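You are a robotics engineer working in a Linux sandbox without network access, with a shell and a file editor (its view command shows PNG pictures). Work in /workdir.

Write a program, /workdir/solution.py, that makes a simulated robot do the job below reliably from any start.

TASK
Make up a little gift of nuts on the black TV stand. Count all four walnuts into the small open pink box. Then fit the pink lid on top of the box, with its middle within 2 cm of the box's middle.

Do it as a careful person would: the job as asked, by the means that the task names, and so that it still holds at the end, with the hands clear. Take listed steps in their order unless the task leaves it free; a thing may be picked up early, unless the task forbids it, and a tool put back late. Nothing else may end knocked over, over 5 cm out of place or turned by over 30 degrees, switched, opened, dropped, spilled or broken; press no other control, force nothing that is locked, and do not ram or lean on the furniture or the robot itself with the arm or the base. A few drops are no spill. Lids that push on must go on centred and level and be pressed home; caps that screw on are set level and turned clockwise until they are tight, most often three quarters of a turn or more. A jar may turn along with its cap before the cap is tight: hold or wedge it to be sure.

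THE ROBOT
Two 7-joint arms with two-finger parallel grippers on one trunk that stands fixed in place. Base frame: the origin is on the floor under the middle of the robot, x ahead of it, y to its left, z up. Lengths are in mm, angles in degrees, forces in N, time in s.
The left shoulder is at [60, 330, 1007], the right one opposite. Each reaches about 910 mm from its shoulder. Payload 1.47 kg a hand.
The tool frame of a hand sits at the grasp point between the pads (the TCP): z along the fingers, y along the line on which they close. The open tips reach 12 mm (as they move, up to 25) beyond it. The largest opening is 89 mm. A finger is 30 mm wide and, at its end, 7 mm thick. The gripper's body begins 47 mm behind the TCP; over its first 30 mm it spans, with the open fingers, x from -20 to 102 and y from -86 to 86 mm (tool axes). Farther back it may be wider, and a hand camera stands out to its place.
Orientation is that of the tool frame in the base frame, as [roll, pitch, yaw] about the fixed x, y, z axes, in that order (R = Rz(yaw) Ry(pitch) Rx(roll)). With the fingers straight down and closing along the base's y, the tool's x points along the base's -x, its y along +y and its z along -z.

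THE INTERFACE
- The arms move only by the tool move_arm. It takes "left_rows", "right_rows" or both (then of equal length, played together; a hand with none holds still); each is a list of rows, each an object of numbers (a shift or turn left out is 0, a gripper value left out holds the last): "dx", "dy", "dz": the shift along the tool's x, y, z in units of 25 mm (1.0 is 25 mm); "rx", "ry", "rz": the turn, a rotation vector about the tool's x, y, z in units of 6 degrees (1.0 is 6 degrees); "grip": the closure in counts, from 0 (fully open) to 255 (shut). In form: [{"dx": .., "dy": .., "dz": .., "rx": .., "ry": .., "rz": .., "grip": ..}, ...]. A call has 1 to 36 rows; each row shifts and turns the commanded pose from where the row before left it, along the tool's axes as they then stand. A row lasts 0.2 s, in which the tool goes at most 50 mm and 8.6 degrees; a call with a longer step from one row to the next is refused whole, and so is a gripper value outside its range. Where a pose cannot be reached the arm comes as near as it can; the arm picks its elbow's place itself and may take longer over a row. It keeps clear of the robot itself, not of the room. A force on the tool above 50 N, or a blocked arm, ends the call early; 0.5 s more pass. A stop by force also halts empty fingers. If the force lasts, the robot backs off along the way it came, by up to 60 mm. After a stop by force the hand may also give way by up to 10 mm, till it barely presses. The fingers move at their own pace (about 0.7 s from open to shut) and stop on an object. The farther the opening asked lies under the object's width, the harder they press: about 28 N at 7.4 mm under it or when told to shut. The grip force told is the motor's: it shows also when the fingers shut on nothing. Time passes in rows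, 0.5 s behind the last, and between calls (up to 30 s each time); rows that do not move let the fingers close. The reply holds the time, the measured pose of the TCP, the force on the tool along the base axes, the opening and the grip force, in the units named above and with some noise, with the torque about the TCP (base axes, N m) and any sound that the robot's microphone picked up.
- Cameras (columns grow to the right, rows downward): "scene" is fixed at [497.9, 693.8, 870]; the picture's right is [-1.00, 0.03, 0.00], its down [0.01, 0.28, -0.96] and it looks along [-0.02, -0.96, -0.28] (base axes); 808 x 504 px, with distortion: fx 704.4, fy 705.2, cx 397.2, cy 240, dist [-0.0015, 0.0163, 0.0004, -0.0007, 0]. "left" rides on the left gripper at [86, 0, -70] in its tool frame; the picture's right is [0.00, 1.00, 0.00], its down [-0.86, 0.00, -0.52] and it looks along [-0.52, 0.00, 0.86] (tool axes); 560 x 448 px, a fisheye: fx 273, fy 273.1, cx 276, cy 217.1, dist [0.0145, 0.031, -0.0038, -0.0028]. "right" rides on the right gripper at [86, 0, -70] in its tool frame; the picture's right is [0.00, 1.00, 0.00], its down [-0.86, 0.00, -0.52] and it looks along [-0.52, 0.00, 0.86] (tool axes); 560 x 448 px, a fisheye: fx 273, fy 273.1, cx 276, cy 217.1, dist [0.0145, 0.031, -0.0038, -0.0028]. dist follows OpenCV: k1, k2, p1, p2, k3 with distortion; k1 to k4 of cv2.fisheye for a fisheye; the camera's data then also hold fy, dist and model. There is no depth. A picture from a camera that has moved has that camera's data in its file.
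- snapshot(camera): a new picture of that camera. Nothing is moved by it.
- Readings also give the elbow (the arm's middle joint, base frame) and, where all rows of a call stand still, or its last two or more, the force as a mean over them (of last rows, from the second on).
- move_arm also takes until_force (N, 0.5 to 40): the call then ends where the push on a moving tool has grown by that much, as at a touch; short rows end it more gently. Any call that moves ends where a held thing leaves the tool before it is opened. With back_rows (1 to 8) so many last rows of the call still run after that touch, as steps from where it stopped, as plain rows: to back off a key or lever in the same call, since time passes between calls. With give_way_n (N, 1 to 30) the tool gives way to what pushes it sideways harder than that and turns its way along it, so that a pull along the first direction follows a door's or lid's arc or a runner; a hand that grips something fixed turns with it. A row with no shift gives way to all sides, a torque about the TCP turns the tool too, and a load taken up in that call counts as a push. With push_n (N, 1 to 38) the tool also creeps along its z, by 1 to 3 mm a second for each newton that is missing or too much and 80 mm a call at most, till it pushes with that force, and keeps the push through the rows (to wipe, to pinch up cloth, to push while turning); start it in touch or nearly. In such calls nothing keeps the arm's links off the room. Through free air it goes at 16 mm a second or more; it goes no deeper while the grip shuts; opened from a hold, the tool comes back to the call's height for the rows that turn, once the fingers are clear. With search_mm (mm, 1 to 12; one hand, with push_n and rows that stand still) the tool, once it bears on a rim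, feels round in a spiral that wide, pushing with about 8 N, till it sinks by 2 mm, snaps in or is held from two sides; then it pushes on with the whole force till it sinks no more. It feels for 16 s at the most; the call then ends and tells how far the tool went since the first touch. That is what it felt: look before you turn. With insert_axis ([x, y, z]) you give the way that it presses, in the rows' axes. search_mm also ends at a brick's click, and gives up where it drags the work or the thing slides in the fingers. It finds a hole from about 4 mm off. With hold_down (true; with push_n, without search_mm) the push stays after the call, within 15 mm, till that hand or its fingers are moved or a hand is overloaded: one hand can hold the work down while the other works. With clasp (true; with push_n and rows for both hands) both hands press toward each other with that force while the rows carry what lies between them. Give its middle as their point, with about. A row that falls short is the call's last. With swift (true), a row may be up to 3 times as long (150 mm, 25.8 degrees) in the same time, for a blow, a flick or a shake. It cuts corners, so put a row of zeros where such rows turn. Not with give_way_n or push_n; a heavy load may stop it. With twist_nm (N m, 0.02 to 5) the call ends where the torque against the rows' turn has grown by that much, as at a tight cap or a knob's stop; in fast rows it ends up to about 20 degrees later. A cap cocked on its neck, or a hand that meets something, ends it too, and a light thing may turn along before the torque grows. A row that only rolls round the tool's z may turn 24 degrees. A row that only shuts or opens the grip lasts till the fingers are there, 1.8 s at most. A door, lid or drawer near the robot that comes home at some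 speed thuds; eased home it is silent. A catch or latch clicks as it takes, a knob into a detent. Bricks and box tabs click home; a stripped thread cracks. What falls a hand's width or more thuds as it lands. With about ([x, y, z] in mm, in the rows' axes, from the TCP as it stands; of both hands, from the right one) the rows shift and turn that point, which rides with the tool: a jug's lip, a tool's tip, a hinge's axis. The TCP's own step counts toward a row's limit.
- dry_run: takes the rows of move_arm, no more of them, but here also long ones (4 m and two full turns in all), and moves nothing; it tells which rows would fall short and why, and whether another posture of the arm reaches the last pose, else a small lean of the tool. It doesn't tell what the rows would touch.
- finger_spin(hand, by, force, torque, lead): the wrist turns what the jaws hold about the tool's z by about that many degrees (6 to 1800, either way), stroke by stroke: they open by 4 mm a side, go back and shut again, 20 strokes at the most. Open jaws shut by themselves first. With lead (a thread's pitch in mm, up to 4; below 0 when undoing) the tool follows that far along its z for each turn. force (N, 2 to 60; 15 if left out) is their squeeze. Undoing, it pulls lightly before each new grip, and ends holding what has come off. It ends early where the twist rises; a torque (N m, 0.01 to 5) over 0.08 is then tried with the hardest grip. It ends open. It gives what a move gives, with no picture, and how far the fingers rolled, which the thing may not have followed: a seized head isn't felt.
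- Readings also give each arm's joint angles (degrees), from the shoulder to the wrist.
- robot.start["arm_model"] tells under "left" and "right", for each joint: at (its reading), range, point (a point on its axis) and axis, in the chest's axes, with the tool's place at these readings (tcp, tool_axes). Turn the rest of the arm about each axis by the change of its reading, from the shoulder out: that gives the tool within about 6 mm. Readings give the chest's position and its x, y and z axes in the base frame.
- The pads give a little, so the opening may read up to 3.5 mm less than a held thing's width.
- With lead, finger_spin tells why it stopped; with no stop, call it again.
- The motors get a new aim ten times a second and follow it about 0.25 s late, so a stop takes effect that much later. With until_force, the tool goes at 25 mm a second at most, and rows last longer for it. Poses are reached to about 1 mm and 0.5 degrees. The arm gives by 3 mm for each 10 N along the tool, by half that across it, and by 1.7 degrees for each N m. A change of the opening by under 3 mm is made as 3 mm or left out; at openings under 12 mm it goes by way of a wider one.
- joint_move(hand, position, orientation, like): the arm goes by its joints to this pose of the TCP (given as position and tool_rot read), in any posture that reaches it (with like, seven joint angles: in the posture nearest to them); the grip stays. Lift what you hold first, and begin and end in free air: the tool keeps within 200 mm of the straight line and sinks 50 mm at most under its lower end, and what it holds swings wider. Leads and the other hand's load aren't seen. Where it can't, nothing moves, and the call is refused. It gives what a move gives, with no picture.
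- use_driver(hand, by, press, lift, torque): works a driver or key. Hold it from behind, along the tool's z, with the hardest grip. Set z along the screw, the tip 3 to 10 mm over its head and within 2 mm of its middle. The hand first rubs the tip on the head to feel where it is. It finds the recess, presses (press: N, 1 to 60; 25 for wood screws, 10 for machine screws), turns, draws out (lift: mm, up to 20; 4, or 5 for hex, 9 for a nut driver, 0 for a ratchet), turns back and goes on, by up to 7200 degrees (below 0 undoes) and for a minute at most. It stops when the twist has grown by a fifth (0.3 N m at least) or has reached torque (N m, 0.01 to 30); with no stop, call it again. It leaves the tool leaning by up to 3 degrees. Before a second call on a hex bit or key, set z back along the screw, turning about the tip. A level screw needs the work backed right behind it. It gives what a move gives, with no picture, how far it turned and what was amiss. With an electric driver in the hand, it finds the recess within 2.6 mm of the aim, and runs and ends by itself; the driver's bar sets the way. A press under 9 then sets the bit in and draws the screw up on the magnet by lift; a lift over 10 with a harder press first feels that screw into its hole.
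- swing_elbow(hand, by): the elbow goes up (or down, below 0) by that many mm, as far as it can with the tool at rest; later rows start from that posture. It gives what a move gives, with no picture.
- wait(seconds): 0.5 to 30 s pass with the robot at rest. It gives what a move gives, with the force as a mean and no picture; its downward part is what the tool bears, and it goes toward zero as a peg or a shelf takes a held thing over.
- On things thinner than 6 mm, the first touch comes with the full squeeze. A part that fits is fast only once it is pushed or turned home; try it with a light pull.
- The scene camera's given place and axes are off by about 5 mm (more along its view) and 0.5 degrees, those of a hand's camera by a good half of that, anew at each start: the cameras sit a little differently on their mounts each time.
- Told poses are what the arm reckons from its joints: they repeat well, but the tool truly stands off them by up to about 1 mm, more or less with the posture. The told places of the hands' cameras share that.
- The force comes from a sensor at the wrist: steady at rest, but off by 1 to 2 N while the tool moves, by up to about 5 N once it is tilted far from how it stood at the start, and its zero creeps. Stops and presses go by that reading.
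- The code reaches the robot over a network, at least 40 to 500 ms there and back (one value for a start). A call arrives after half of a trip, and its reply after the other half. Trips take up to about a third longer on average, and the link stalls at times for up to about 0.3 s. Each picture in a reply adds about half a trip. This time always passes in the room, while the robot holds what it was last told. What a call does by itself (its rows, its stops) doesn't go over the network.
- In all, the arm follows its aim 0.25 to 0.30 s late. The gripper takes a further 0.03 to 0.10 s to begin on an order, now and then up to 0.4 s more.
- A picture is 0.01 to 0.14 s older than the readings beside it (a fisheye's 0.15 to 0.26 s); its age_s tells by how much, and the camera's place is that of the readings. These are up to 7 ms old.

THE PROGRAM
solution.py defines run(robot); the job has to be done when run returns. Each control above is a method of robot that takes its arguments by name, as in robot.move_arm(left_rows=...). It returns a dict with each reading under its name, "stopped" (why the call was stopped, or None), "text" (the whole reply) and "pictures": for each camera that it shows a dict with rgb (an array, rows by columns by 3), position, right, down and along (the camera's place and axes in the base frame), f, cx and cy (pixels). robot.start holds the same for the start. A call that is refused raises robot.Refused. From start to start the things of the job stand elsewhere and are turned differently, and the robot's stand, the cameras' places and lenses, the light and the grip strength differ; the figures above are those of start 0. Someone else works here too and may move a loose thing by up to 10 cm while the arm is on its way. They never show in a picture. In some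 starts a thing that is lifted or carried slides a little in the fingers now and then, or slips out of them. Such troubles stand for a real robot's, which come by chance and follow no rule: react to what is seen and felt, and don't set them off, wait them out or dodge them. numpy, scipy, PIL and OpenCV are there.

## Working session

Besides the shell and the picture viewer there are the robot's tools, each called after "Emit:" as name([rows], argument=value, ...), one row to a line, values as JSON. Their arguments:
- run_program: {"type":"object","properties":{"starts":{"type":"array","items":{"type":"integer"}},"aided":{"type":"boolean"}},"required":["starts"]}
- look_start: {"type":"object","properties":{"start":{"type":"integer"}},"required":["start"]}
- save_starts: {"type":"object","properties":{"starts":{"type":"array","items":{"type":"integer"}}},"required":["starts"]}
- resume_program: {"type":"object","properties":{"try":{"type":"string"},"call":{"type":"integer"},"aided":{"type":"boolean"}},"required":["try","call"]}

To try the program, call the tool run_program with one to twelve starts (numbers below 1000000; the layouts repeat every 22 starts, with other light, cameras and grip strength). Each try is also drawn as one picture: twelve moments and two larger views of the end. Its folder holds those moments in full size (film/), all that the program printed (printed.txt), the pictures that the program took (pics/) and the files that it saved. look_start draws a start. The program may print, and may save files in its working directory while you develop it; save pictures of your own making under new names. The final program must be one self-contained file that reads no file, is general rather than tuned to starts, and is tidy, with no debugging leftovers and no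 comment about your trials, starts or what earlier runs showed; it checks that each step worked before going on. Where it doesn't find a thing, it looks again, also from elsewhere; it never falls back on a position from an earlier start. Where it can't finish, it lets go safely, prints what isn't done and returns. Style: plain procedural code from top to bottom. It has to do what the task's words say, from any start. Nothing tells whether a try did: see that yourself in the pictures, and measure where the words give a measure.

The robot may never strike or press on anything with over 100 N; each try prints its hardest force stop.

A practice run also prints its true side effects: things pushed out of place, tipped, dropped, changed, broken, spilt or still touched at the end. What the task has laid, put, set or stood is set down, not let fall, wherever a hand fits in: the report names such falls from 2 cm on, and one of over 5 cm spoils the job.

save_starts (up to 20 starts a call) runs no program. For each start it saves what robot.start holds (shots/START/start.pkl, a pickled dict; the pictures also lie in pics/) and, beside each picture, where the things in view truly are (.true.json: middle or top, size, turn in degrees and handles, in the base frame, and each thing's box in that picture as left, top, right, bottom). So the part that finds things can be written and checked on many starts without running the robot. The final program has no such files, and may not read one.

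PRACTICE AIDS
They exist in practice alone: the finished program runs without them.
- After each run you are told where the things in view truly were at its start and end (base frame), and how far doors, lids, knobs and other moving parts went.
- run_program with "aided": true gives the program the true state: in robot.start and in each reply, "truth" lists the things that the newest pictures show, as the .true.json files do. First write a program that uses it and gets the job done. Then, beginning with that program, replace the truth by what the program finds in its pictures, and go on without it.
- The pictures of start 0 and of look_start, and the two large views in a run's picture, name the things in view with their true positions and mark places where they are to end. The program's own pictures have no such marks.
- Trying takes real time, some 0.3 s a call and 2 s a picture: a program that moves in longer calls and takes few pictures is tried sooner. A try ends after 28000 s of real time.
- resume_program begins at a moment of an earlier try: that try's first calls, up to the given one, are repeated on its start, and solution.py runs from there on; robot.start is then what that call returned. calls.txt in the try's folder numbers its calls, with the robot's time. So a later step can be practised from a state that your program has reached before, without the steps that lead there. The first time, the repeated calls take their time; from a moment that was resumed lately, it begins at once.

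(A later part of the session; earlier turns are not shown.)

```bash
cd /workdir && cat src/h_skills.py
```

```text
# ---------------------------------------------------------------- the walnuts

def pick_nut(robot, nut, plan):
    hand, planned = plan["hand"], pose(*nut["at"])
    nut["tried"].append(heading(plan["poses"][-1]))
    approach(robot, plan, "pick up a walnut")
    set_gap(robot, hand, NUT_GAP)
    track_all(look(robot, hand))
    fit = correction(planned, pose(*nut["at"]))
    if fit is None or not any(nut is other for other in world["nuts"]):
        raise Trouble("a walnut is not where it was")
    poses = fit @ plan["poses"]
    try:
        if move(robot, hand, poses[1:], 8, until_force=5) and tool_now(hand)[2, 3] > poses[-1, 2, 3] + 18:
            raise Trouble("something is in the fingers' way")
        if nut_share(look(robot, hand), plan["seat"]) < 0.6:
            raise Trouble("the walnut is not between the fingers")
        if not 24 < set_gap(robot, hand, 0) < 42:
            raise Trouble("the fingers missed the walnut")
        world["nuts"] = [other for other in world["nuts"] if other is not nut]
        world[hand].update(load=np.array([(*plan["seat"], NUT_RADIUS)]), width=gap_now(hand),
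                           source=dict(plan, poses=poses))
    except Trouble:
        set_gap(robot, hand, NUT_GAP)
        raise
    finally:
        withdraw(robot, hand, poses)


def put_down(robot, plan):
    """Lower what the hand holds along a stroke until it rests, and let go of it."""
    hand, poses = plan["hand"], plan["poses"]
    approach(robot, plan, "put a thing down")
    try:
        if not move(robot, hand, poses[1:-1], 8, until_force=5):
            move(robot, hand, [shifted(poses[-1], (0, 0, -3))], 2, until_force=3)
        world[hand]["load"] = None
        set_gap(robot, hand, gap_now(hand) + 14)
    finally:
        withdraw(robot, hand, poses)


def box_nut(robot, hand, seat):
    """Lower the held walnut as far into the box as the fingers go, and let go of it there."""
    for attempt in range(5):
        spot = BOX_SPOTS[(world["boxed"] + attempt) % NUT_COUNT]
        plan = plan_nut_release(hand, world["box"], seat, gap_now(hand), spot)
        highest = min((49 if world["boxed"] < 2 else 57) + 4 * attempt, BOX[2] - 10)
        fit = line_up(robot, plan, "box", "put a walnut into the box")
        if fit is None:
            continue
        poses = fit @ plan["poses"]
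        try:
            if move(robot, hand, poses[1:], 4, until_force=3 + 3 * attempt):
                if apply(tool_now(hand), [seat])[0, 2] > TOP + highest and tool_now(hand)[2, 3] > poses[-1, 2, 3] + 3:
                    continue
                move(robot, hand, [shifted(tool_now(hand), (0, 0, 1.5))])
            view = look(robot, hand)
            score, seen = silhouette_scores([without_block(view, world["lid"], LID)], world["box"][None], BOX)
            there = track(view, "box") or score > 0.3 * seen
            place = apply(inverse(world["box"]) @ view["tool"], [seat])[0]
            if not there or (np.abs(place[:2]) > BOX[:2] / 2 - 10).any():
                continue
            load, world[hand]["load"] = world[hand]["load"], None
            set_gap(robot, hand, gap_now(hand) + 6)
        finally:
            withdraw(robot, hand, poses)
        if set_gap(robot, hand, 16) < 22:
            world["boxed"] += 1
            return
        world[hand]["load"] = load
    raise Trouble("the walnut does not go into the box")


def choose_nut(pad):
    """The next walnut, the plan to pick it, and whether that hand also reaches into the box with it; or None."""
    nuts = sorted(world["nuts"], key=lambda nut: 150 * len(nut["tried"]) + 200 * (len(nut["sights"]) < 2)
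                  - norm(nut["at"][:2] - world["bowl"][:2]))
    spot, spare = BOX_SPOTS[world["boxed"] % NUT_COUNT], None
    for nut in nuts:
        options = []
        for pick in filter(None, (plan_nut_pick(hand, nut, pad) for hand in HANDS)):
            release = plan_nut_release(pick["hand"], world["box"], pick["seat"], NUT_WIDTH, spot)
            if release is not None:
                options.append((pick["cost"] + release["cost"] + change_cost(pick["hand"]), pick))
            spare = spare or (nut, pick, False)
        if options:
            return nut, min(options, key=lambda option: option[0])[1], True
    return spare


def shift_next_nut(robot):
    """Bring a walnut into the box, or else do what must come first for that."""
    choice = choose_nut(3) or choose_nut(-3) or choose_nut(-9)
    if choice is None:
        survey(robot, hand_at_work())
        if apart(world["box"], world["box_home"]) > 40:
            slide_box(robot)
        raise Trouble("no hand can get at a walnut")
    nut, pick, direct = choice
    hand = pick["hand"]
    if not world[hand]["calibrated"]:
        calibrate(robot, hand)
    elif not world["surveyed"]:
        survey(robot, hand)
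    elif direct:
        pick_nut(robot, nut, pick)
        box_nut(robot, hand, pick["seat"])
        track_all(look(robot, hand))
    else:
        relay = plan_nut_relay(pick, nut)
        if relay is None or best_of(plan_nut_release, world["box"], NUT_SEAT, NUT_WIDTH, BOX_SPOTS[0]) is None:
            slide_box(robot)
            return
        pick_nut(robot, nut, pick)
        put_down(robot, relay)
        track_all(look(robot, hand))


# ---------------------------------------------------------------- making room

def begin_stroke(robot, plan, name, purpose, gap):
    """Line a stroke up with the box or lid and set the fingers for it. Returns its poses."""
    fit = line_up(robot, plan, name, purpose)
    if fit is None:
        raise Trouble("the %s is not where it was" % name)
    set_gap(robot, plan["hand"], gap)
    return fit @ plan["poses"]


def slide_box(robot):
    plan = plan_better_box_place()
    if plan is None:
        raise Trouble("the box stands where no hand can work on it")
    hand = plan["hand"]
    if not world[hand]["calibrated"]:
        calibrate(robot, hand)
        return
    poses = begin_stroke(robot, plan, "box", "turn the box", 26)
    try:
        if move(robot, hand, poses[1:2], 4, until_force=4) or not 0.5 < set_gap(robot, hand, 0) < 8:
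            raise Trouble("the fingers missed the box's wall")
        move(robot, hand, poses[2:4], 2.5, until_force=12)
        world["box"] = plan["target"]
    finally:
        set_gap(robot, hand, 22)
        move(robot, hand, [shifted(tool_now(hand), (0, 0, 45))], 12)
    track_all(look(robot, hand))


def grip_lid(robot, hand, poses):
    """Come down through the poses and close the fingers on the lid's sides."""
    if move(robot, hand, poses, 6, until_force=5) or abs(set_gap(robot, hand, 0) - LID[1]) > 3.5:
        set_gap(robot, hand, OPEN)
        raise Trouble("the fingers missed the lid")


def touch_lid(robot, hand, goal):
    """Feel for the lid's plate with the fingertips. Returns how far above the goal they meet it."""
    move(robot, hand, [shifted(goal, (0, 0, 8))], 8, until_force=4)
    touched = move(robot, hand, [shifted(goal, (0, 0, -8))], 1, until_force=3)
    rise = tool_now(hand)[2, 3] - goal[2, 3]
    if not touched or abs(rise) > 6:
        raise Trouble("the fingertips missed the lid")
    return rise


def slide_lid(robot, uses):
    plan = None if on_box(world["lid"]) else plan_better_lid_place(uses)
    if plan is None:
        raise Trouble("the lid lies where no hand can take it")
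    hand = plan["hand"]
    if not world[hand]["calibrated"]:
        calibrate(robot, hand)
        return
    poses = begin_stroke(robot, plan, "lid", "slide the lid", plan["gap"])
    try:
        if plan["gap"] == OPEN:
            grip_lid(robot, hand, poses[1:2])
            rise = 1
        else:
            rise = touch_lid(robot, hand, poses[1]) - 3
        move(robot, hand, shifted(poses[1:5], (0, 0, rise)), 5, until_force=15)
        world["lid"] = plan["target"]
    finally:
        set_gap(robot, hand, plan["gap"])
        move(robot, hand, [shifted(tool_now(hand), (0, 0, 50))], 12)
    track_all(look_at(robot, hand, world["lid"][:3, 3]))


# ---------------------------------------------------------------- the lid

def take_lid(robot, plan, hold):
    hand = plan["hand"]
    poses = begin_stroke(robot, plan, "lid", "take the lid", OPEN)
    try:
        world["lid"] = None
        grip_lid(robot, hand, poses[1:])
        world[hand].update(load=lid_balls(hold), width=gap_now(hand), source=dict(plan, poses=poses))
    finally:
        withdraw(robot, hand, poses)


def measure_hold(view, hold):
    """See how the lid sits between the fingers. Returns its pose in the tool frame."""
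    hand = view["name"]
    world[hand]["load"] = None
    view = without_block(dict(view, free=free_mask(view)), world["box"], BOX)
    guesses = view["tool"] @ hold @ pose(np.array([0, -14, 14, -28, 28, -42, 42]))
    fits = [fit_block([view], guess, LID, (6, 1.5, 4, 1, 6, 1)) for guess in guesses]
    fit = max(fits, key=lambda fit: fit["share"] - (fit["doubt"] > 2) + 0.1 * (fit is fits[0]))
    seen = inverse(view["tool"]) @ fit["pose"] if fit["share"] > 0.6 and fit["doubt"] < 2 else hold
    world[hand]["load"] = lid_balls(seen)
    if fit["share"] < 0.4 or norm(seen[:3, 3] - hold[:3, 3]) > 15:
        raise Trouble("the lid does not sit well between the fingers")
    return seen


def place_lid(lid):
    """Note where the lid lies; one that has sunk over the rim also tells where the box stands."""
    upright = pose(*lid[:2, 3], TOP, heading(lid))
    world["lid"] = upright if lid[2, 3] < TOP + 3 and lean(lid) < 2.5 else lid
    if on_box(lid) and lid[2, 3] < RIM - 3 and lean(lid) < 6:
        world["box"] = upright


def lay_lid(robot, hand, hold):
    """Hook the held lid over the box, level it, push it on a little and let go."""
    tried = world["corners"]
    for _ in range(6):
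        hold = measure_hold(look(robot, hand), hold)
        plan = plan_lid_lay(hand, hold, world["box"][None], np.zeros(1), tried)
        fit = line_up(robot, plan, "box", "lay the lid on the box")
        if fit is None:
            continue
        hold = measure_hold(look(robot, hand), hold)
        poses = fit @ plan["lids"] @ inverse(hold)
        tried.append(plan["index"] % 4)
        caught = move(robot, hand, poses[1:3], 5, until_force=4) or move(robot, hand, poses[3:4], 1.2, until_force=3)
        if not caught:
            for goal in poses[4:6]:
                move(robot, hand, [goal], 1.2, until_force=5)
            if push_down(robot, hand, 12, tool_now(hand)[2, 3] - poses[6, 2, 3] + 5):
                world[hand]["load"] = None
                place_lid(tool_now(hand) @ hold)
                set_gap(robot, hand, OPEN)
                move(robot, hand, [shifted(tool_now(hand), (0, 0, 28))], 8)
                return
        move(robot, hand, [shifted(tool_now(hand), (0, 0, 22)), poses[1], poses[0]], 6)
    raise Trouble("the lid does not go onto the box")


def tip_lid(robot, hand, hold):
    """Turn over a lid that is held upside down, and see how it has come to lie."""
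    plan = plan_lid_tip(hand, measure_hold(look(robot, hand), hold))
    put_down(robot, plan)
    examine_lid(robot, plan["target"])


def put_lid_on(robot):
    """Bring the lid onto the box, or else do what must come first for that."""
    world["lid_moves"] += 1
    if world["lid_moves"] > 12:
        raise Trouble("the lid cannot be brought onto the box")
    uses = tip_plans() if world["upturned"] else lay_plans(world["box"][None], np.zeros(1))
    takes = [(plan_lid_take(use["hand"], use["hold"], both_ways(world["lid"]), np.zeros(2)), use) for use in uses]
    takes = [(take["cost"] + use["cost"] + change_cost(use["hand"]), take, use["hold"]) for take, use in takes if take]
    _, take, hold = min(takes, key=lambda option: option[0], default=(0, None, None))
    if not uses and not world["upturned"] and not on_box(world["lid"]):
        slide_box(robot)
    elif take is None:
        slide_lid(robot, uses)
    elif not world[take["hand"]]["calibrated"]:
        calibrate(robot, take["hand"])
    elif world["upturned"]:
        take_lid(robot, take, hold)
        tip_lid(robot, take["hand"], hold)
    else:
        take_lid(robot, take, hold)
        lay_lid(robot, take["hand"], hold)


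def examine_lid(robot, guess):
    """Measure the lid in all six terms from two sides. Returns whether it lies near the guess, or level with it."""
    hand, views = hand_at_work(), []
    for _ in range(2):
        view = look_at(robot, hand, guess[:3, 3], views, 180)
        views.append(view if on_box(guess) else without_block(view, world["box"], BOX))
    fits = [fit_block(views, guess, LID, LOOSE)]
    if fits[0]["share"] < 0.8:
        rough, _ = search_block(views, LID, guess[2, 3])
        fits += [] if rough is None else [fit_block(views, rough @ pose(yaw=turn), LID, LOOSE) for turn in (0, 90)]
    fit = max(fits, key=lambda fit: fit["share"])
    bare_box = fit_block(views, world["box"], BOX, FLAT)["share"]
    if fit["share"] < max(0.68, bare_box) or fit["doubt"] > 2 or on_box(fit["pose"]) != on_box(guess):
        return False
    place_lid(fit["pose"])
    world["upturned"] = any(shows_hollow(view, fit["pose"]) for view in views)
    return True


def spot_lid(robot, view):
    """Whether a picture leads to the lid, lying flat on the top or propped up on something."""
    rough = world["lid"]
    if rough is None:
        rough, _ = search_block([without_block(view, world["box"], BOX)], LID, TOP + 6)
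    return rough is not None and (examine_lid(robot, rough) or world["lid"] is not None)


def find_lid(robot):
    if world["lid_moves"] and examine_lid(robot, world["box"] @ pose(z=BOX[2] - 4)):
        return
    if not search(robot, lambda view: spot_lid(robot, view)):
        raise Trouble("the lid is not to be found")


def press_lid(robot):
    """Press on the lid, on its highest side if it sits askew. Returns whether it felt home."""
    slope = -(inverse(world["box"]) @ world["lid"])[:2, 2]
    spot = slope / norm(slope) * 24 if norm(slope) > 0.03 else (0, 0)
    plan = best_of(plan_press, *spot)
    approach(robot, plan, "press the lid home")
    hand, home = plan["hand"], plan["poses"][-1]
    set_gap(robot, hand, 16)
    try:
        move(robot, hand, [shifted(home, (0, 0, -4))], 3, until_force=3)
        pressed = push_down(robot, hand, 37, tool_now(hand)[2, 3] - home[2, 3] + 5)
        return pressed and -3.5 < tool_now(hand)[2, 3] - home[2, 3] < 1.8
    finally:
        move(robot, hand, [shifted(tool_now(hand), (0, 0, 40))], 8)


def close_box(robot):
    """Press the lid until touch and sight both tell that it is home; one that only lies on the rim is laid anew."""
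    felt_home = 0
    for presses in range(5):
        if not examine_lid(robot, world["lid"]):
            world["lid"] = None
            raise Trouble("the lid is not on the box")
        lid, box = world["lid"], world["box"]
        raised = lid[2, 3] - LID_HOME
        askew = apart(lid, box) > 12 or abs(wrap(heading(lid) - heading(box), 180)) > 8 or lean(lid) > 7
        if world["upturned"] or askew or presses > 1 and lid[2, 3] > RIM - 3:
            put_lid_on(robot)
            return
        if felt_home > 1 or lean(lid) < 2 and (felt_home and raised < 3 or presses > 1 and raised < 1.5):
            world["closed"] = True
            return
        felt_home = felt_home + 1 if press_lid(robot) else 0
    raise Trouble("the lid does not go home")


# ---------------------------------------------------------------- the job

def find_missing_nut(robot):
    """Search the top; a walnut that slipped over the box and lies nowhere else has fallen into it."""
    world["surveyed"] = False
    if search(robot, lambda view: world["nuts"]):
        return
    fallen_in = [tool for tool in world["slips"] if apart(tool, world["box"]) < 60]
    if not fallen_in:
        raise Trouble("a walnut is not to be found")
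    print("A walnut slipped over the box and lies nowhere else on the stand; it is counted as in the box.")
    world["boxed"] += min(len(fallen_in), NUT_COUNT - world["boxed"])
    world["slips"] = []


def next_step(robot):
    """Do what the state of things calls for."""
    if world["box"] is None:
        if not search(robot, lambda view: world["box"] is not None):
            raise Trouble("the box is not to be found")
    elif world["lid"] is None:
        find_lid(robot)
    elif on_box(world["lid"]):
        close_box(robot)
    elif world["boxed"] < NUT_COUNT and not world["nuts"]:
        find_missing_nut(robot)
    elif world["boxed"] < NUT_COUNT or any(len(nut["sights"]) > 2 and not nut["tried"] for nut in world["nuts"]):
        shift_next_nut(robot)
    else:
        put_lid_on(robot)


def empty_hands(robot):
    """Put what a hand still holds back where it came from."""
    for hand in HANDS:
        if world[hand]["load"] is not None:
            put_down(robot, world[hand]["source"])
            track_all(look(robot, hand))


def work(robot):
    """Go on step by step until the box is closed, or the setbacks are too many or too much alike."""
    setbacks = []
    for _ in range(60):
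        try:
            empty_hands(robot)
            if world["closed"] or len(setbacks) >= 18 or any(setbacks.count(kind) >= 6 for kind in setbacks):
                return
            next_step(robot)
        except (Trouble, robot.Refused, np.linalg.LinAlgError) as trouble:
            print("Setback: %s." % trouble)
            setbacks.append(str(trouble))


def run(robot):
    try:
        get_bearings(robot)
    except (Trouble, robot.Refused) as trouble:
        print("Nothing is done: %s." % trouble)
        return
    work(robot)
    for hand in HANDS:
        try:
            park(robot, hand)
        except (Trouble, robot.Refused) as trouble:
            print("The %s arm stays where it is: %s." % (hand, trouble))
    if world["closed"]:
        print("Done: the walnuts are in the box and the lid is pressed home.")
    else:
        print("Not done: %d of %d walnuts are in the box, and the lid is not fitted." % (world["boxed"], NUT_COUNT))
```

```bash
cd /workdir && cat src/b_geometry.py src/c_plan.py | head -c 29000
```

```text
# ---------------------------------------------------------------- geometry

def pose(x=0.0, y=0.0, z=0.0, yaw=0.0, pitch=0.0, roll=0.0):
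    """One pose, or many if the arguments are arrays."""
    values = np.stack(np.broadcast_arrays(x, y, z, roll, pitch, yaw), -1).astype(float)
    flat = values.reshape(-1, 6)
    out = np.tile(np.eye(4), (len(flat), 1, 1))
    out[:, :3, :3] = Rotation.from_euler("xyz", flat[:, 3:], degrees=True).as_matrix()
    out[:, :3, 3] = flat[:, :3]
    return out.reshape(values.shape[:-1] + (4, 4))


def inverse(frame):
    return np.linalg.inv(frame)


def apply(frame, points):
    """Points (..., n, 3) given in a frame (..., 4, 4), in the frame's parent."""
    return np.asarray(points, float) @ np.swapaxes(frame[..., :3, :3], -1, -2) + frame[..., None, :3, 3]


def shifted(frame, offset):
    out = frame + np.zeros(np.shape(offset)[:-1] + (4, 4))
    out[..., :3, 3] += offset
    return out


def heading(frame):
    return np.degrees(np.arctan2(frame[..., 1, 0], frame[..., 0, 0]))


def lean(frame):
    return np.degrees(np.arccos(np.clip(frame[..., 2, 2], -1, 1)))


def norm(vectors):
    return np.linalg.norm(vectors, axis=-1)


def apart(first, second):
    """Level distance between two poses."""
    return norm(first[..., :2, 3] - second[..., :2, 3])


def wrap(angle, period=360.0):
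    return (angle + period / 2) % period - period / 2


def combinations(*choices):
    return [axis.ravel().astype(float) for axis in np.meshgrid(*choices, indexing="ij")]


def inside_stand(points):
    """How far points lie inside the outline of the stand's top."""
    local = apply(inverse(world["stand"]), np.reshape(points, (-1, 3)))[:, None, :2]
    along = np.roll(STAND_OUTLINE, -1, 0) - STAND_OUTLINE
    inward = along[:, ::-1] * (1, -1) / norm(along)[:, None]
    return ((local - STAND_OUTLINE) * inward).sum(-1).min(-1).reshape(np.shape(points)[:-1])


def on_box(lid):
    return lid[2, 3] > LID_HOME - 6


# ---------------------------------------------------------------- the arms

def set_up_arm(hand, start):
    """Keep the joint axes and the tool as they stand with all joints at zero."""
    model = start["arm_model"][hand]
    chest = np.array(start["chest position"], float)
    tool = np.eye(4)
    tool[:3, :3] = Rotation.from_matrix(np.array(model["tool_axes"], float).T).as_matrix()
    tool[:3, 3] = chest + model["tcp"]
    axes = np.array(model["axis"], float)
    world[hand] = {"points": chest + model["point"], "axes": axes / norm(axes)[:, None], "tool": tool,
                   "mount": np.zeros(6), "calibrated": False, "load": None, "parked": False, "park": None}
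    _, tool, points, axes = forward(hand, -np.array([model["at"]], float))
    world[hand].update(points=points[0], axes=axes[0], tool=tool[0])


def forward(hand, joints):
    """Link motions, tool poses, and joint points and axes, for postures (n, 7)."""
    arm = world[hand]
    angles = np.radians(joints)[:, :, None, None]
    link = np.tile(np.eye(4), (len(joints), 1, 1))
    links = []
    for i, (point, axis) in enumerate(zip(arm["points"], arm["axes"])):
        cross = np.cross(np.eye(3), axis)
        step = np.tile(np.eye(4), (len(joints), 1, 1))
        step[:, :3, :3] += np.sin(angles[:, i]) * cross + (1 - np.cos(angles[:, i])) * (cross @ cross)
        step[:, :3, 3] = point - step[:, :3, :3] @ point
        link = link @ step
        links.append(link)
    links = np.stack(links, 1)
    points = np.einsum("nijk,ik->nij", links[:, :, :3, :3], arm["points"]) + links[:, :, :3, 3]
    axes = np.einsum("nijk,ik->nij", links[:, :, :3, :3], arm["axes"])
    return links, link @ arm["tool"], points, axes


def reach(hand, goals, joints, steps):
    """Postures near the given ones that put the tool at the goals, and whether they do."""
    joints = np.array(joints, float)
    for _ in range(steps + 1):
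        _, tool, points, axes = forward(hand, joints)
        turn = Rotation.from_matrix(goals[:, :3, :3] @ np.swapaxes(tool[:, :3, :3], 1, 2)).as_rotvec()
        error = np.concatenate([(goals[:, :3, 3] - tool[:, :3, 3]) / 200, turn], 1)
        rates = np.concatenate([np.cross(axes, tool[:, None, :3, 3] - points) / 200, axes], 2)
        weights = np.linalg.solve(np.swapaxes(rates, 1, 2) @ rates + 2e-3 * np.eye(6), error[:, :, None])
        change = np.degrees(rates @ weights)[:, :, 0]
        change /= np.maximum(1, np.abs(change[:, :6]).max(1) / 20)[:, None]
        joints[:, :6] = np.clip(joints[:, :6] + change[:, :6], JOINT_LOW[:6], JOINT_HIGH[:6])
        joints[:, 6] = wrap(joints[:, 6] + change[:, 6])
    return joints, (norm(error) < 0.003) & (np.abs(joints[:, 6]) < JOINT_HIGH[6])


def first_guesses(hand, goals):
    """Rough postures for each goal, with the elbow swung in and out: (n, guesses, 7)."""
    way = goals[:, :3, 3] - 247 * goals[:, :3, 2] - world[hand]["points"][0]
    facing = -SIDE[hand] * np.degrees(np.arctan2(way[:, 1], way[:, 0]))
    guesses = [(-0.7 * swing, 55, swing, 95, -0.9 * swing, 40, 0) for swing in (-75, -45, -20, 0, 25, 55)]
    return np.array(guesses, float) + facing[:, None, None] * np.eye(7)[0]


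def finger_root(gap):
    """Where along the tool's z a finger is hinged; its tip lies 61 mm farther on."""
    return -91 + np.sqrt(55 ** 2 - (gap / 2 - 9) ** 2)


def hand_balls(gap, load=None):
    """The hand at an opening, with what it holds, as balls in the tool frame."""
    root = finger_root(gap)
    swing = np.arctan2(root + 91, gap / 2 - 9) - np.radians(29.5)
    knuckle = np.array([0, 35 + 49 * np.cos(swing), -91 + 49 * np.sin(swing), 9])
    hinge = np.array([0, gap / 2 + 26, root, 8])
    finger = [(x, gap / 2 + 3.5, root + z, 4.5) for x in (-12, 0, 12) for z in (57, 48)]
    finger += [(x, gap / 2 + y, root + z, 7.5) for x in (-9, 9) for y, z in ((5, 38), (6.5, 27), (11, 15), (19, 7))]
    finger = np.array(finger + [hinge, (hinge + knuckle) / 2, knuckle])
    return np.vstack([BODY_BALLS, finger, finger * (1, -1, 1, 1)] + ([] if load is None else [load]))


def arm_balls(hand, links):
    centres = world[hand]["points"][0] + ARM_BALLS[:, 1:4] * (1, SIDE[hand], 1)
    return apply(links[:, ARM_BALLS[:, 0].astype(int)], centres[:, None])[:, :, 0]


# ---------------------------------------------------------------- obstacles
# A solid is an upright prism: x, y, heading, half length, half width, rounding, bottom, top.

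def block(frame, low, high, pad):
    middle = apply(frame, [np.add(low, high) / 2])[0]
    half = np.subtract(high, low) / 2
    return (*middle[:2], heading(frame), *half[:2], pad, middle[2] - half[2] - pad, middle[2] + half[2] + pad)


def column(point, radius, bottom, top):
    return (point[0], point[1], 0, 0, 0, radius, bottom, top)


def thing_block(frame, size, pad):
    return block(frame, (-size[0] / 2, -size[1] / 2, 0), (size[0] / 2, size[1] / 2, size[2]), pad)


def nut_column(nut, pad=3.0):
    return column(nut["at"], NUT_RADIUS + pad, TOP, nut["at"][2] + 14 + pad)


def tray_block(top):
    return block(world["tray"], (*-TRAY[:2] / 2, 0), (*TRAY[:2] / 2, top - TOP), 0)


def box_walls(frame):
    x, y = BOX[:2] / 2
    return [block(frame, (left, near, 0), (right, far, BOX[2]), 0) for left, near, right, far in
            ((-x, -y, x, WALL - y), (-x, y - WALL, x, y), (-x, -y, WALL - x, y), (x - WALL, -y, x, y))]


def furniture():
    """TV, chimney breast, fire surround, mantel shelf and its pictures, walls, the robot's trunk and the ornaments.

    Each has a safety pad that grows if the arm meets something.
    """
    extra = world["caution"]
    television = world["stand"] @ pose(*TV_FACE)
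    chimney = world["stand"] @ pose(*CHIMNEY_CORNER)
    solids = [block(television, (0, -520, TV_BOTTOM), (600, 620, 1500), 10 + extra),
              block(chimney, (0, 0, 0), (600, 1500, 2500), 15 + extra),
              block(chimney, (-75, 200, 0), (0, 1500, 1000), 15 + extra),
              block(chimney, (-158, 165, 993), (0, 1500, 1017), 20 + extra),
              block(chimney, (-115, 225, 1000), (0, 1500, 1200), 15),
              block(chimney, (276, -1500, 0), (600, 0, 2500), 15),
              block(chimney, (-1500, -1500, 0), (600, -965, 2500), 0),
              block(np.eye(4), (-170, -455, 0), (172, 455, 740), 25)]
    for radius, bottom, top in ((BOWL_RADIUS, -10, 0), (125, -24, 0), (90, -100, 0), (60, -155, 0)):
        solids.append(column(world["bowl"], radius + 3 + extra, BOWL_RIM + bottom - 2, BOWL_RIM + top + 3 + extra))
    if world["ball"] is not None:
        solids.append(column(world["ball"], BALL_RADIUS + 6, TOP, TOP + 68))
    return solids


def loose_things(without=()):
    solids = [nut_column(nut) for nut in world["nuts"] if not any(nut is other for other in without)]
    for name, size in (("box", BOX), ("lid", LID)):
        if world[name] is not None and not any(world[name] is other for other in without):
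            solids.append(thing_block(world[name], size, 3))
    return solids


def other_arm(hand, parked=False):
    """The other arm, as it stands or as it will stand once parked."""
    other = HANDS[hand == "left"]
    if parked and world[other]["park"] is None:
        return []
    links, tool, _, _ = forward(other, (world[other]["park"]["joints"] if parked else joints_now(other))[None])
    balls = np.array([(0, 0, -243, 46), (0, 0, -170, 55), (0, 0, -80, 90), (92, 0, -80, 21), (0, 0, -10, 60)])
    centres = np.vstack([arm_balls(other, links)[0], apply(tool[0], balls[:, :3])])
    radii = np.concatenate([ARM_BALLS[:, 4], balls[:, 3]]) + 20
    solids = [column(centre, radius, centre[2] - radius, centre[2] + radius) for centre, radius in zip(centres, radii)]
    return solids + [column(world[other]["points"][0], 85, 740, 1080)]


def clearance(centres, radii, solids):
    """The least gap, up to 60 mm, between each set of balls (..., n, 3) and the solids."""
    x, y, z = np.moveaxis(centres, -1, 0).astype(np.float32)
    least = np.full(x.shape, 200, np.float32)
    low, high = (extreme(np.reshape(centres, (-1, 3)), 0) for extreme in (np.min, np.max))
    for cx, cy, angle, length, width, rounding, bottom, top in np.array(solids, np.float32):
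        spread = np.hypot(length, width) + rounding
        if np.maximum(low - (cx + spread, cy + spread, top), (cx - spread, cy - spread, bottom) - high).max() > 110:
            continue
        cos, sin = np.cos(np.radians(angle)), np.sin(np.radians(angle))
        u = np.abs((x - cx) * cos + (y - cy) * sin) - length
        v = np.abs((y - cy) * cos - (x - cx) * sin) - width
        level = np.sqrt(np.maximum(u, 0) ** 2 + np.maximum(v, 0) ** 2) + np.minimum(np.maximum(u, v), 0) - rounding
        upright = np.maximum(bottom - z, z - top)
        gap = np.sqrt(np.maximum(level, 0) ** 2 + np.maximum(upright, 0) ** 2)
        least = np.minimum(least, gap + np.minimum(np.maximum(level, upright), 0))
    return np.minimum((least - radii).min(-1), 60)


def hand_clearance(hand, tools, balls, solids):
    """Room round the hand: to the solids, to its own shoulder and, fingers apart, to the stand's top."""
    centres = apply(tools, balls[:, :3])
    shoulder = column(world[hand]["points"][0], 110, 740, 1110)
    body = len(BODY_BALLS)
    over_top = (centres[..., :body, 2] - balls[:body, 3]).min(-1) - (TOP + 14)
    return np.minimum(clearance(centres, balls[:, 3], solids + [shoulder]), over_top)


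# ---------------------------------------------------------------- planning

def cramp(gap):
    """Cost of having little room."""
    return 0.05 * np.maximum(25 - gap, 0) ** 2


def change_cost(hand):
    """Cost of bringing a hand into the work."""
    return 10 * world[hand]["parked"] + 15 * (not world[hand]["calibrated"])


def hand_at_work():
    return min(HANDS, key=change_cost)


def plan_stroke(hand, strokes, costs, balls, things, close=()):
    """Pick the best of many strokes (n, k, 4, 4), each a short run of tool poses.

    The hand keeps well away from the things and may just pass the close solids.
    Returns the stroke's index, its cost, its poses and the posture it begins in, or None.
    """
    solids = furniture() + things + other_arm(hand, parked=True)
    shoulder = apply(inverse(strokes), [world[hand]["points"][0]])[..., 0, :]
    stretch = np.hypot(norm(shoulder[..., :2]) - 76, shoulder[..., 2] + 247).max(1)
    order = np.flatnonzero(stretch < WRIST_REACH)
    order = order[np.argsort(costs[order], kind="stable")]
    costs = costs + 0.3 * np.maximum(stretch - (WRIST_REACH - 30), 0)
    fitting = []
    for first in range(0, len(order), 1500):
        batch = order[first:first + 1500]
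        if len(close):
            batch = batch[clearance(apply(strokes[batch], balls[:, :3]), balls[:, 3], close).min(1) > 0]
        if not len(batch):
            continue
        room = hand_clearance(hand, strokes[batch], balls, solids).min(1)
        costs[batch] += cramp(room)
        fitting.extend(batch[room > 0])
        if len(fitting) > 300:
            break
    fitting = np.array(sorted(fitting, key=costs.__getitem__), int)

    best = None
    for first in range(0, min(len(fitting), 600), 40):
        batch = fitting[first:first + 40]
        if best is not None and (best["cost"] < costs[batch[0]] + 15 or first >= 160):
            break
        joints = np.tile(joints_now(hand), (len(batch), 1, 1))
        joints = np.concatenate([joints, first_guesses(hand, strokes[batch, 0])], 1)
        batch = np.repeat(batch, joints.shape[1])
        joints = joints.reshape(-1, 7)
        path, good = [], np.ones(len(batch), bool)
        for k in range(strokes.shape[1]):
            joints, reached = reach(hand, strokes[batch, k], joints, 8 if k else 22)
            good &= reached
            path.append(joints)
        path = np.stack(path, 1)
        good &= np.abs(np.diff(path, axis=1)).max((1, 2), initial=0) < 45
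        if not good.any():
            continue
        batch, path = batch[good], path[good]
        centres = arm_balls(hand, forward(hand, path.reshape(-1, 7))[0])
        room = clearance(centres, ARM_BALLS[:, 4], solids).reshape(len(batch), -1).min(1)
        slack = np.minimum(path - JOINT_LOW, JOINT_HIGH - path).min(1)
        total = (costs[batch] + cramp(room) + 0.2 * np.maximum(50 - room, 0)
                 + 0.6 * np.maximum(20 - slack[:, [0, 1, 2, 4, 5, 6]], 0).sum(1)
                 + 0.5 * np.maximum(15 - np.abs(path[:, :, 5]).min(1), 0)
                 + 0.03 * np.abs(path[:, 0, [2, 4]]).sum(1) + 0.02 * np.abs(path[:, 0] - joints_now(hand)).sum(1))
        total[room <= 0] = np.inf
        i = np.argmin(total)
        if total[i] < (np.inf if best is None else best["cost"]):
            best = {"hand": hand, "index": batch[i], "cost": total[i], "poses": strokes[batch[i]], "joints": path[i, 0]}
    return best


def plan_park(hand):
    """A place at the arm's own side, out of the other's way, with the camera toward the stand."""
    x, y, z, turn, tilt = combinations((270, 310, 350, 400), (250, 310, 370, 430, 490), (800, 860, 920),
                                       (-25, 0, 25), (0, -15))
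    middle = apply(world["stand"], [STAND_MIDDLE])[0]
    yaw = np.degrees(np.arctan2(SIDE[hand] * y - middle[1], x - middle[0])) + turn
    costs = 0.15 * (490 - y) + 0.1 * x + 0.05 * (920 - z) + 0.3 * np.abs(turn) + 0.3 * np.abs(tilt)
    return plan_stroke(hand, pose(x, SIDE[hand] * y, z, yaw, -tilt, 180)[:, None], costs, hand_balls(OPEN), [])


def plan_look(hand, target, distance=230.0, earlier=()):
    """A clear view of a point, from as steeply above as can be had and unlike the earlier views."""
    yaw, tilt, aim, side, stretch = combinations(np.arange(0, 360, 20), (-15, 0, 15, 30, 45), (5, 18, 31),
                                                 (-18, 0, 18), (1, 1.3, 1.7))
    sight = pose(pitch=-aim, roll=side)[:, :3, 2] * (distance * stretch)[:, None]
    tools = pose(*target, yaw, -tilt, 180) @ pose(*-(CAMERA + sight).T)
    way = apply(tools, [CAMERA])[:, 0] - target
    hidden = clearance(target + way[:, None] * np.linspace(0.3, 1, 9)[:, None], 0, furniture())
    way /= norm(way)[:, None]
    costs = (0.012 * np.degrees(np.arccos(way[:, 2].clip(-1, 1))) ** 2 + 40 * (stretch - 1) + 0.2 * np.abs(side)
             + 0.2 * (31 - aim) + 2.0 * np.maximum(30 - hidden, 0))
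    for view in earlier:
        before = view["frame"][:3, 3] - target
        costs += 1.5 * np.maximum(32 - np.degrees(np.arccos((way @ before / norm(before)).clip(-1, 1))), 0)
        costs += 0.5 * np.maximum(70 - np.abs(wrap(yaw - heading(view["tool"]))), 0)
    load = world[hand]["load"]
    balls = hand_balls(OPEN if load is None else gap_now(hand), load) + (0, 0, 0, 8)
    costs += 0.5 * np.maximum(RIM + 50 - apply(tools, [(0, 0, 25)])[:, 0, 2], 0)
    return plan_stroke(hand, tools[:, None], costs, balls, loose_things())


def plan_nut_pick(hand, nut, pad):
    """A grasp near the fingertips, tilted as far as the bowl, the TV or the reach ask for.

    The fingers keep the pad from the other walnuts; with one below zero they may nudge them aside.
    """
    yaw, tilt, side = combinations(np.arange(0, 360, 10), np.r_[-50:-36:2, -35:71:5], (-8, 0, 8))
    sine, cosine = np.sin(np.radians(np.abs(tilt))), np.cos(np.radians(tilt))
    lift = 32 * np.sin(np.radians(np.abs(side)))
    depth = np.where(side == 0, 8.0, 6.5)
    edge = np.minimum((13 - lift - depth * cosine) / np.maximum(sine, 0.01), 16)
    seats = np.stack([-np.sign(tilt) * (16 - edge), 0 * tilt, finger_root(34) + 61 - depth], 1)
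    grasps = pose(*nut["at"], yaw, -tilt, 180 + side) @ pose(*-seats.T)
    strokes = grasps[:, None] @ pose(z=np.array([-75, -50, -25, 0]))
    strokes[:, 0, 2, 3] += 15
    costs = 0.008 * (tilt - 5) ** 2 + 1.0 * np.abs(side) + 1000 * (edge < 6)
    for tried in nut["tried"]:
        costs += 30 * (np.abs(wrap(yaw - tried, 180)) < 25)
    sight = np.linspace(nut["at"], apply(grasps, [CAMERA])[:, 0], 12, axis=1)
    costs += 60 * (clearance(sight, 0, [thing_block(world["box"], BOX, 3)]) < 0)
    others = [nut_column(other, pad) for other in world["nuts"] if other is not nut]
    if nut["at"][2] < np.mean(NUT_LEVELS):
        others.append(tray_block(TOP + TRAY[2]))
    keep = np.flatnonzero(costs < 1000)
    plan = plan_stroke(hand, strokes[keep], costs[keep], hand_balls(NUT_GAP), loose_things(world["nuts"]), others)
    if plan is not None:
        plan["seat"] = seats[keep][plan["index"]]
    return plan


def plan_nut_relay(pick, nut):
    """Set a picked walnut down on a free part of the tablet case, away from the bowl, for the other hand."""
    x, y, yaw = combinations((-50, -25, 0, 25, 50), (-20, 0, 20), np.arange(-90, 91, 15))
    spots = apply(world["tray"], np.stack([x, y, 0 * x + NUT_LEVELS[0] - TOP], 1))
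    strokes = pose(*spots.T, yaw)[:, None] @ pose(*-nut["at"]) @ pick["poses"]
    gain = norm(spots[:, :2] - world["bowl"][:2]) - norm(nut["at"][:2] - world["bowl"][:2])
    keep = gain > 25
    balls = hand_balls(NUT_GAP, [(*pick["seat"], NUT_RADIUS)])
    return plan_stroke(pick["hand"], strokes[keep], (0.1 * np.abs(yaw) - 0.5 * gain)[keep], balls, loose_things([nut]))


def plan_nut_release(hand, box, seat, gap, spot):
    """A way into the box for a held walnut that ends as near to a spot in it as the fingers allow."""
    yaw, tilt, side, x, y, level = combinations(
        np.arange(0, 360, 15), (-20, -10, 0, 10, 20, 27, 34, 42), (-10, 0, 10),
        (1, 0.6, 0, -0.6), (0.95, 0.7, 0.4, 0, -0.4, -0.8), (43, 48, 53, 58, 62))
    offset = np.stack([x * spot[0], y * spot[1], level], 1)
    ends = box @ pose(*offset.T, yaw, -tilt, 180 + side) @ pose(*-seat)
    back = ends[:, :3, 2] * -0.5 + (0, 0, 0.5)
    back *= ((BOX[2] + 38 - level) / back[:, 2])[:, None]
    strokes = shifted(ends[:, None], back[:, None] * np.array([1, 0.55, 0.25, 0])[:, None])
    costs = (0.1 * np.maximum(level - spot[2], 0) ** 2 + 0.5 * (level - 43) + 1.5 * norm(offset[:, :2] - spot[:2])
             + 0.006 * tilt ** 2 + 0.2 * np.abs(side) + 0.6 * np.abs(wrap(yaw - 90, 180)))
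    opened = hand_balls(gap + 10)  # the fingers' ends must not jam between the walls as they let go
    balls = np.vstack([hand_balls(gap + 7, [(*seat, NUT_RADIUS)]), opened[opened[:, 2] > finger_root(gap) + 20]])
    return plan_stroke(hand, strokes, costs, balls, loose_things([world["box"]]), box_walls(box))


def lid_balls(hold):
    """The held lid as balls in the tool frame."""
    x, y = combinations(np.linspace(-37, 37, 5), np.linspace(-32, 32, 4))
    return np.column_stack([apply(hold, np.stack([x, y, 0 * x + 8], 1)), 0 * x + 10])


def lid_hold(tilt, offset):
    """The lid's pose in the tool frame, for a tilt about the closing line and an offset along the lid."""
    sine, cosine = np.sin(np.radians(tilt)), np.cos(np.radians(tilt))
    tip = finger_root(LID[1]) + 61
    height = 3.5 + tip * cosine + 16 * abs(sine)
    return inverse(pose(offset - (height - 9) * sine / cosine * 0.5, 0, height, 0, -tilt, 180))


def both_ways(frames):
    return (np.reshape(frames, (-1, 1, 4, 4)) @ pose(yaw=np.array([0, 180]))).reshape(-1, 4, 4)


def plan_lid_take(hand, hold, lids, costs):
    """Come down with open fingers on the lid, lying at one of the given poses."""
    grasps = lids @ inverse(hold)
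    back = grasps[:, :3, 2] * -0.5 + (0, 0, 0.5)
    strokes = shifted(grasps[:, None], back[:, None] * np.array([70, 35, 0])[:, None])
    close = [] if on_box(world["lid"]) else [thing_block(world["box"], BOX, 3), tray_block(TOP + TRAY[2])]
    return plan_stroke(hand, strokes, costs, hand_balls(OPEN), loose_things([world["lid"], world["box"]]), close)


def plan_lid_tip(hand, hold):
    """Stand the held lid on its edge at a free spot, leaning so far that it tips over onto its other face."""
    x, y, yaw, turn = combinations(np.arange(70, 300, 40), np.arange(-340, 341, 40), np.arange(0, 360, 20), (116, 110))
    flats = world["stand"] @ pose(x, y, TOP, yaw)
    room = clearance(flats[:, None, :3, 3], 0, loose_things([world["lid"]]) + furniture() + [tray_block(RIM)])
    keep = (room >= 60) & (inside_stand(flats[:, :3, 3]) > 75)
    leaning = flats[keep] @ pose(-LID[0] / 2, pitch=turn[keep]) @ pose(-LID[0] / 2, 0, -LID[2])
    strokes = shifted(leaning[:, None] @ inverse(hold), np.array([(0, 0, 45), (0, 0, 8), (0, 0, 0)]))
    costs = 2 * (116 - turn[keep]) + 0.05 * apart(flats[keep], world["box"])
    things = loose_things([world["lid"]]) + [tray_block(TOP + TRAY[2])]
    plan = plan_stroke(hand, strokes, costs, hand_balls(OPEN, lid_balls(hold)), things)
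    return plan and dict(plan, hold=hold, target=flats[keep][plan["index"]])


def tip_plans():
    """Every hand and hold that can tip the lid over, the best first."""
    plans = [plan_lid_tip(hand, lid_hold(tilt, -26)) for hand in HANDS for tilt in (53, 60)]
    return sorted(filter(None, plans), key=lambda plan: plan["cost"])


def lay_paths():
    """The lid's way onto the box, in the box's frame, for each corner that may lead: (4, 7, 4, 4).

    It waits beside the box, hooks its lowered corner over the box's corner, draws it snug, levels and sinks.
    """
    x, y = (side[:, None] for side in combinations((-1, 1), (-1, 1)))
    outside, level, tilt = np.array([(0, 20, 0), (4, 8, 4), (4, -3.5, 4), (-4, -3.5, 4), (-4, -3.5, 0), (-4, -12, 0)]).T
    corner = LID[:2] / 2 - WALL
    paths = (pose(x * (corner[0] + outside), y * (corner[1] + outside), BOX[2] + level, 0, x * tilt, -y * tilt)
             @ pose(-x * corner[0], -y * corner[1]))
    return np.concatenate([shifted(paths[:, :1], (-55, 0, 0)), paths], 1)


def plan_lid_lay(hand, hold, boxes, costs, tried=()):
    """Bring the held lid over the box, standing at one of the given poses, and down onto it."""
    lids = (both_ways(boxes)[:, None, None] @ lay_paths()).reshape(-1, 7, 4, 4)
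    costs = np.repeat(costs, 8) + 25.0 * np.isin(np.arange(len(lids)) % 4, tried)
    things = loose_things([world["box"], world["lid"]])
    strokes = lids @ inverse(hold)
    plan = plan_stroke(hand, strokes[:, [0, 2, 4, 6]], costs, hand_balls(LID[1], lid_balls(hold)), things)
    return plan and dict(plan, hold=hold, box=boxes[plan["index"] // 8], lids=lids[plan["index"]])


def lid_holds():
    """The ways to hold the lid, with their costs, the plainest first."""
    tilts, offsets = combinations((0, 10, 20, 29, 37, 45, 53, -10, -20), (0, 18))
    costs = 0.008 * tilts ** 2 + 0.8 * offsets + 0.5 * np.maximum(-tilts, 0)
    return [(costs[i], lid_hold(tilts[i], -np.copysign(offsets[i], tilts[i]))) for i in np.argsort(costs)]


def lay_plans(boxes, costs):
    """Every hand and hold that can lay the lid on the box at one of the given poses, the best first."""
    plans = [plan_lid_lay(hand, hold, boxes, costs + cost) for hand in HANDS for cost, hold in lid_holds()]
    return sorted(filter(None, plans), key=lambda plan: plan["cost"])


def slide_path(source, targets, steps):
    """Poses along straight slides from a source to each target: (n, steps, 4, 4)."""
    share = np.linspace(0, 1, steps)
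    turn = wrap(heading(targets) - heading(source), 180)[:, None] * share
    way = (targets[:, None, :3, 3] - source[:3, 3]) * share[:, None]
    return shifted(source @ pose(yaw=turn), way)


def free_slides(name, size, targets):
    """Whether the box or lid can slide to each target, staying on the stand and clear of the rest."""
    x, y = combinations(np.linspace(-0.5, 0.5, 5), np.linspace(-0.5, 0.5, 5))
    points = apply(slide_path(world[name], targets, 6), np.stack([x * size[0], y * size[1], 0 * x + 8], 1))
    room = clearance(points, 0, loose_things([world[name]]) + furniture() + [tray_block(RIM)])
    on_top = inside_stand(points).min(-1)
    return ((room.min(1) >= np.minimum(room[:, 0] - 2, 8)) & (on_top.min(1) >= np.minimum(on_top[:, 0] - 2, 8)))


def plan_lid_slide(hand, target, tools, costs, gap):
    """Slide the lid to the target, with the tool at one of the given poses in the lid's frame."""
    strokes = slide_path(world["lid"], target[None], 4)[:, [0, 0, 1, 2, 3, 3]] @ tools[:, None]
    strokes[:, [0, -1], 2, 3] += 50
    things, close = loose_things([world["lid"]]), [tray_block(TOP + TRAY[2])]
    plan = plan_stroke(hand, strokes, costs, hand_balls(gap), things, close)
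    return plan and dict(plan, target=target, gap=gap)


def plan_gripped_slide(hand, target):
    costs, holds = zip(*lid_holds())
    grips = pose(yaw=np.array([0, 180]))[:, None] @ inverse(np.array(holds))
    return plan_lid_slide(hand, target, grips.reshape(-1, 4, 4), np.tile(costs, 2), OPEN)


def plan_fingertip_slide(hand, target):
    """Two fingertips on its plate draw a lid that cannot be gripped; the wider apart, the better they turn it."""
    yaw, tilt, offset = combinations(np.arange(0, 360, 15), (0, 15, 25, 35, 45, 55, -15), (0, -14))
    costs = 0.008 * tilt ** 2 + 0.6 * np.abs(offset)
    for gap in (36,) if world["upturned"] else (60, 36):
        corner = np.stack([-16 * np.sign(tilt), 0 * tilt, 0 * tilt + finger_root(gap) + 61], 1)
        touch = pose(offset, 0, LID[2] - LID_DEPTH * world["upturned"], 0, -tilt, 180) @ pose(*-corner.T)
        plan = plan_lid_slide(hand, target, pose(yaw=yaw) @ touch, costs, gap)
        if plan is not None:
            return plan
    return None


def plan_box_slide(hand, target):
    """Pinch one of the box's walls and slide the box to the target."""
    yaw, side, tilt, offset = combinations((0, 90, 180, 270), (-1, 1), (0, 15, 25, 35, 45, -15), (0, -10, 10))
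    wall = (np.where(yaw % 180 == 0, BOX[1], BOX[0]) - WALL) / 2
    pinch = pose(yaw=yaw) @ pose(offset, side * wall, BOX[2] - 8, 0, -tilt, 180) @ pose(z=-12)
    strokes = slide_path(world["box"], target[None], 3)[:, [0, 0, 1, 2, 2]] @ pinch[:, None]
    balls = hand_balls(26)
    fits = clearance(apply(strokes[:, 1], balls[:, :3]), balls[:, 3], box_walls(world["box"])) > 2
    strokes[:, [0, -1], 2, 3] += 45
    costs = 0.008 * tilt ** 2 + 0.5 * np.abs(offset)
    return plan_stroke(hand, strokes[fits], costs[fits], balls, loose_things([world["box"]]))


def plan_press(hand, x=0.0, y=0.0):
    """Bring the nearly shut fingertips straight down on a spot of the lid on the box."""
    yaw, tilt = combinations(np.arange(0, 360, 15), (0, 10, 20, 28, 36, 44, 52, -15))
    corner = np.stack([-16 * np.sign(tilt), 0 * tilt, 0 * tilt + finger_root(16) + 61], 1)
    touch = world["box"] @ pose(x, y, LID_HOME + LID[2] - TOP, yaw, -tilt, 180) @ pose(*-corner.T)
    strokes = shifted(touch[:, None], np.array([(0, 0, 36), (0, 0, 0)]))
    return plan_stroke(hand, strokes, 0.012 * tilt ** 2, hand_balls(16), loose_things([world["box"], world["lid"]]))


def best_of(planner, *arguments):
    """The cheaper of the two hands' plans; the hand that is at work already is favoured."""
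    plans = filter(None, (planner(hand, *arguments) for hand in HANDS))
    return min(plans, key=lambda plan: plan["cost"] + change_cost(plan["hand"]), default=None)


def plan_better_box_place():
    """A slide of the box to where the hands can fill and close it, within its allow
```

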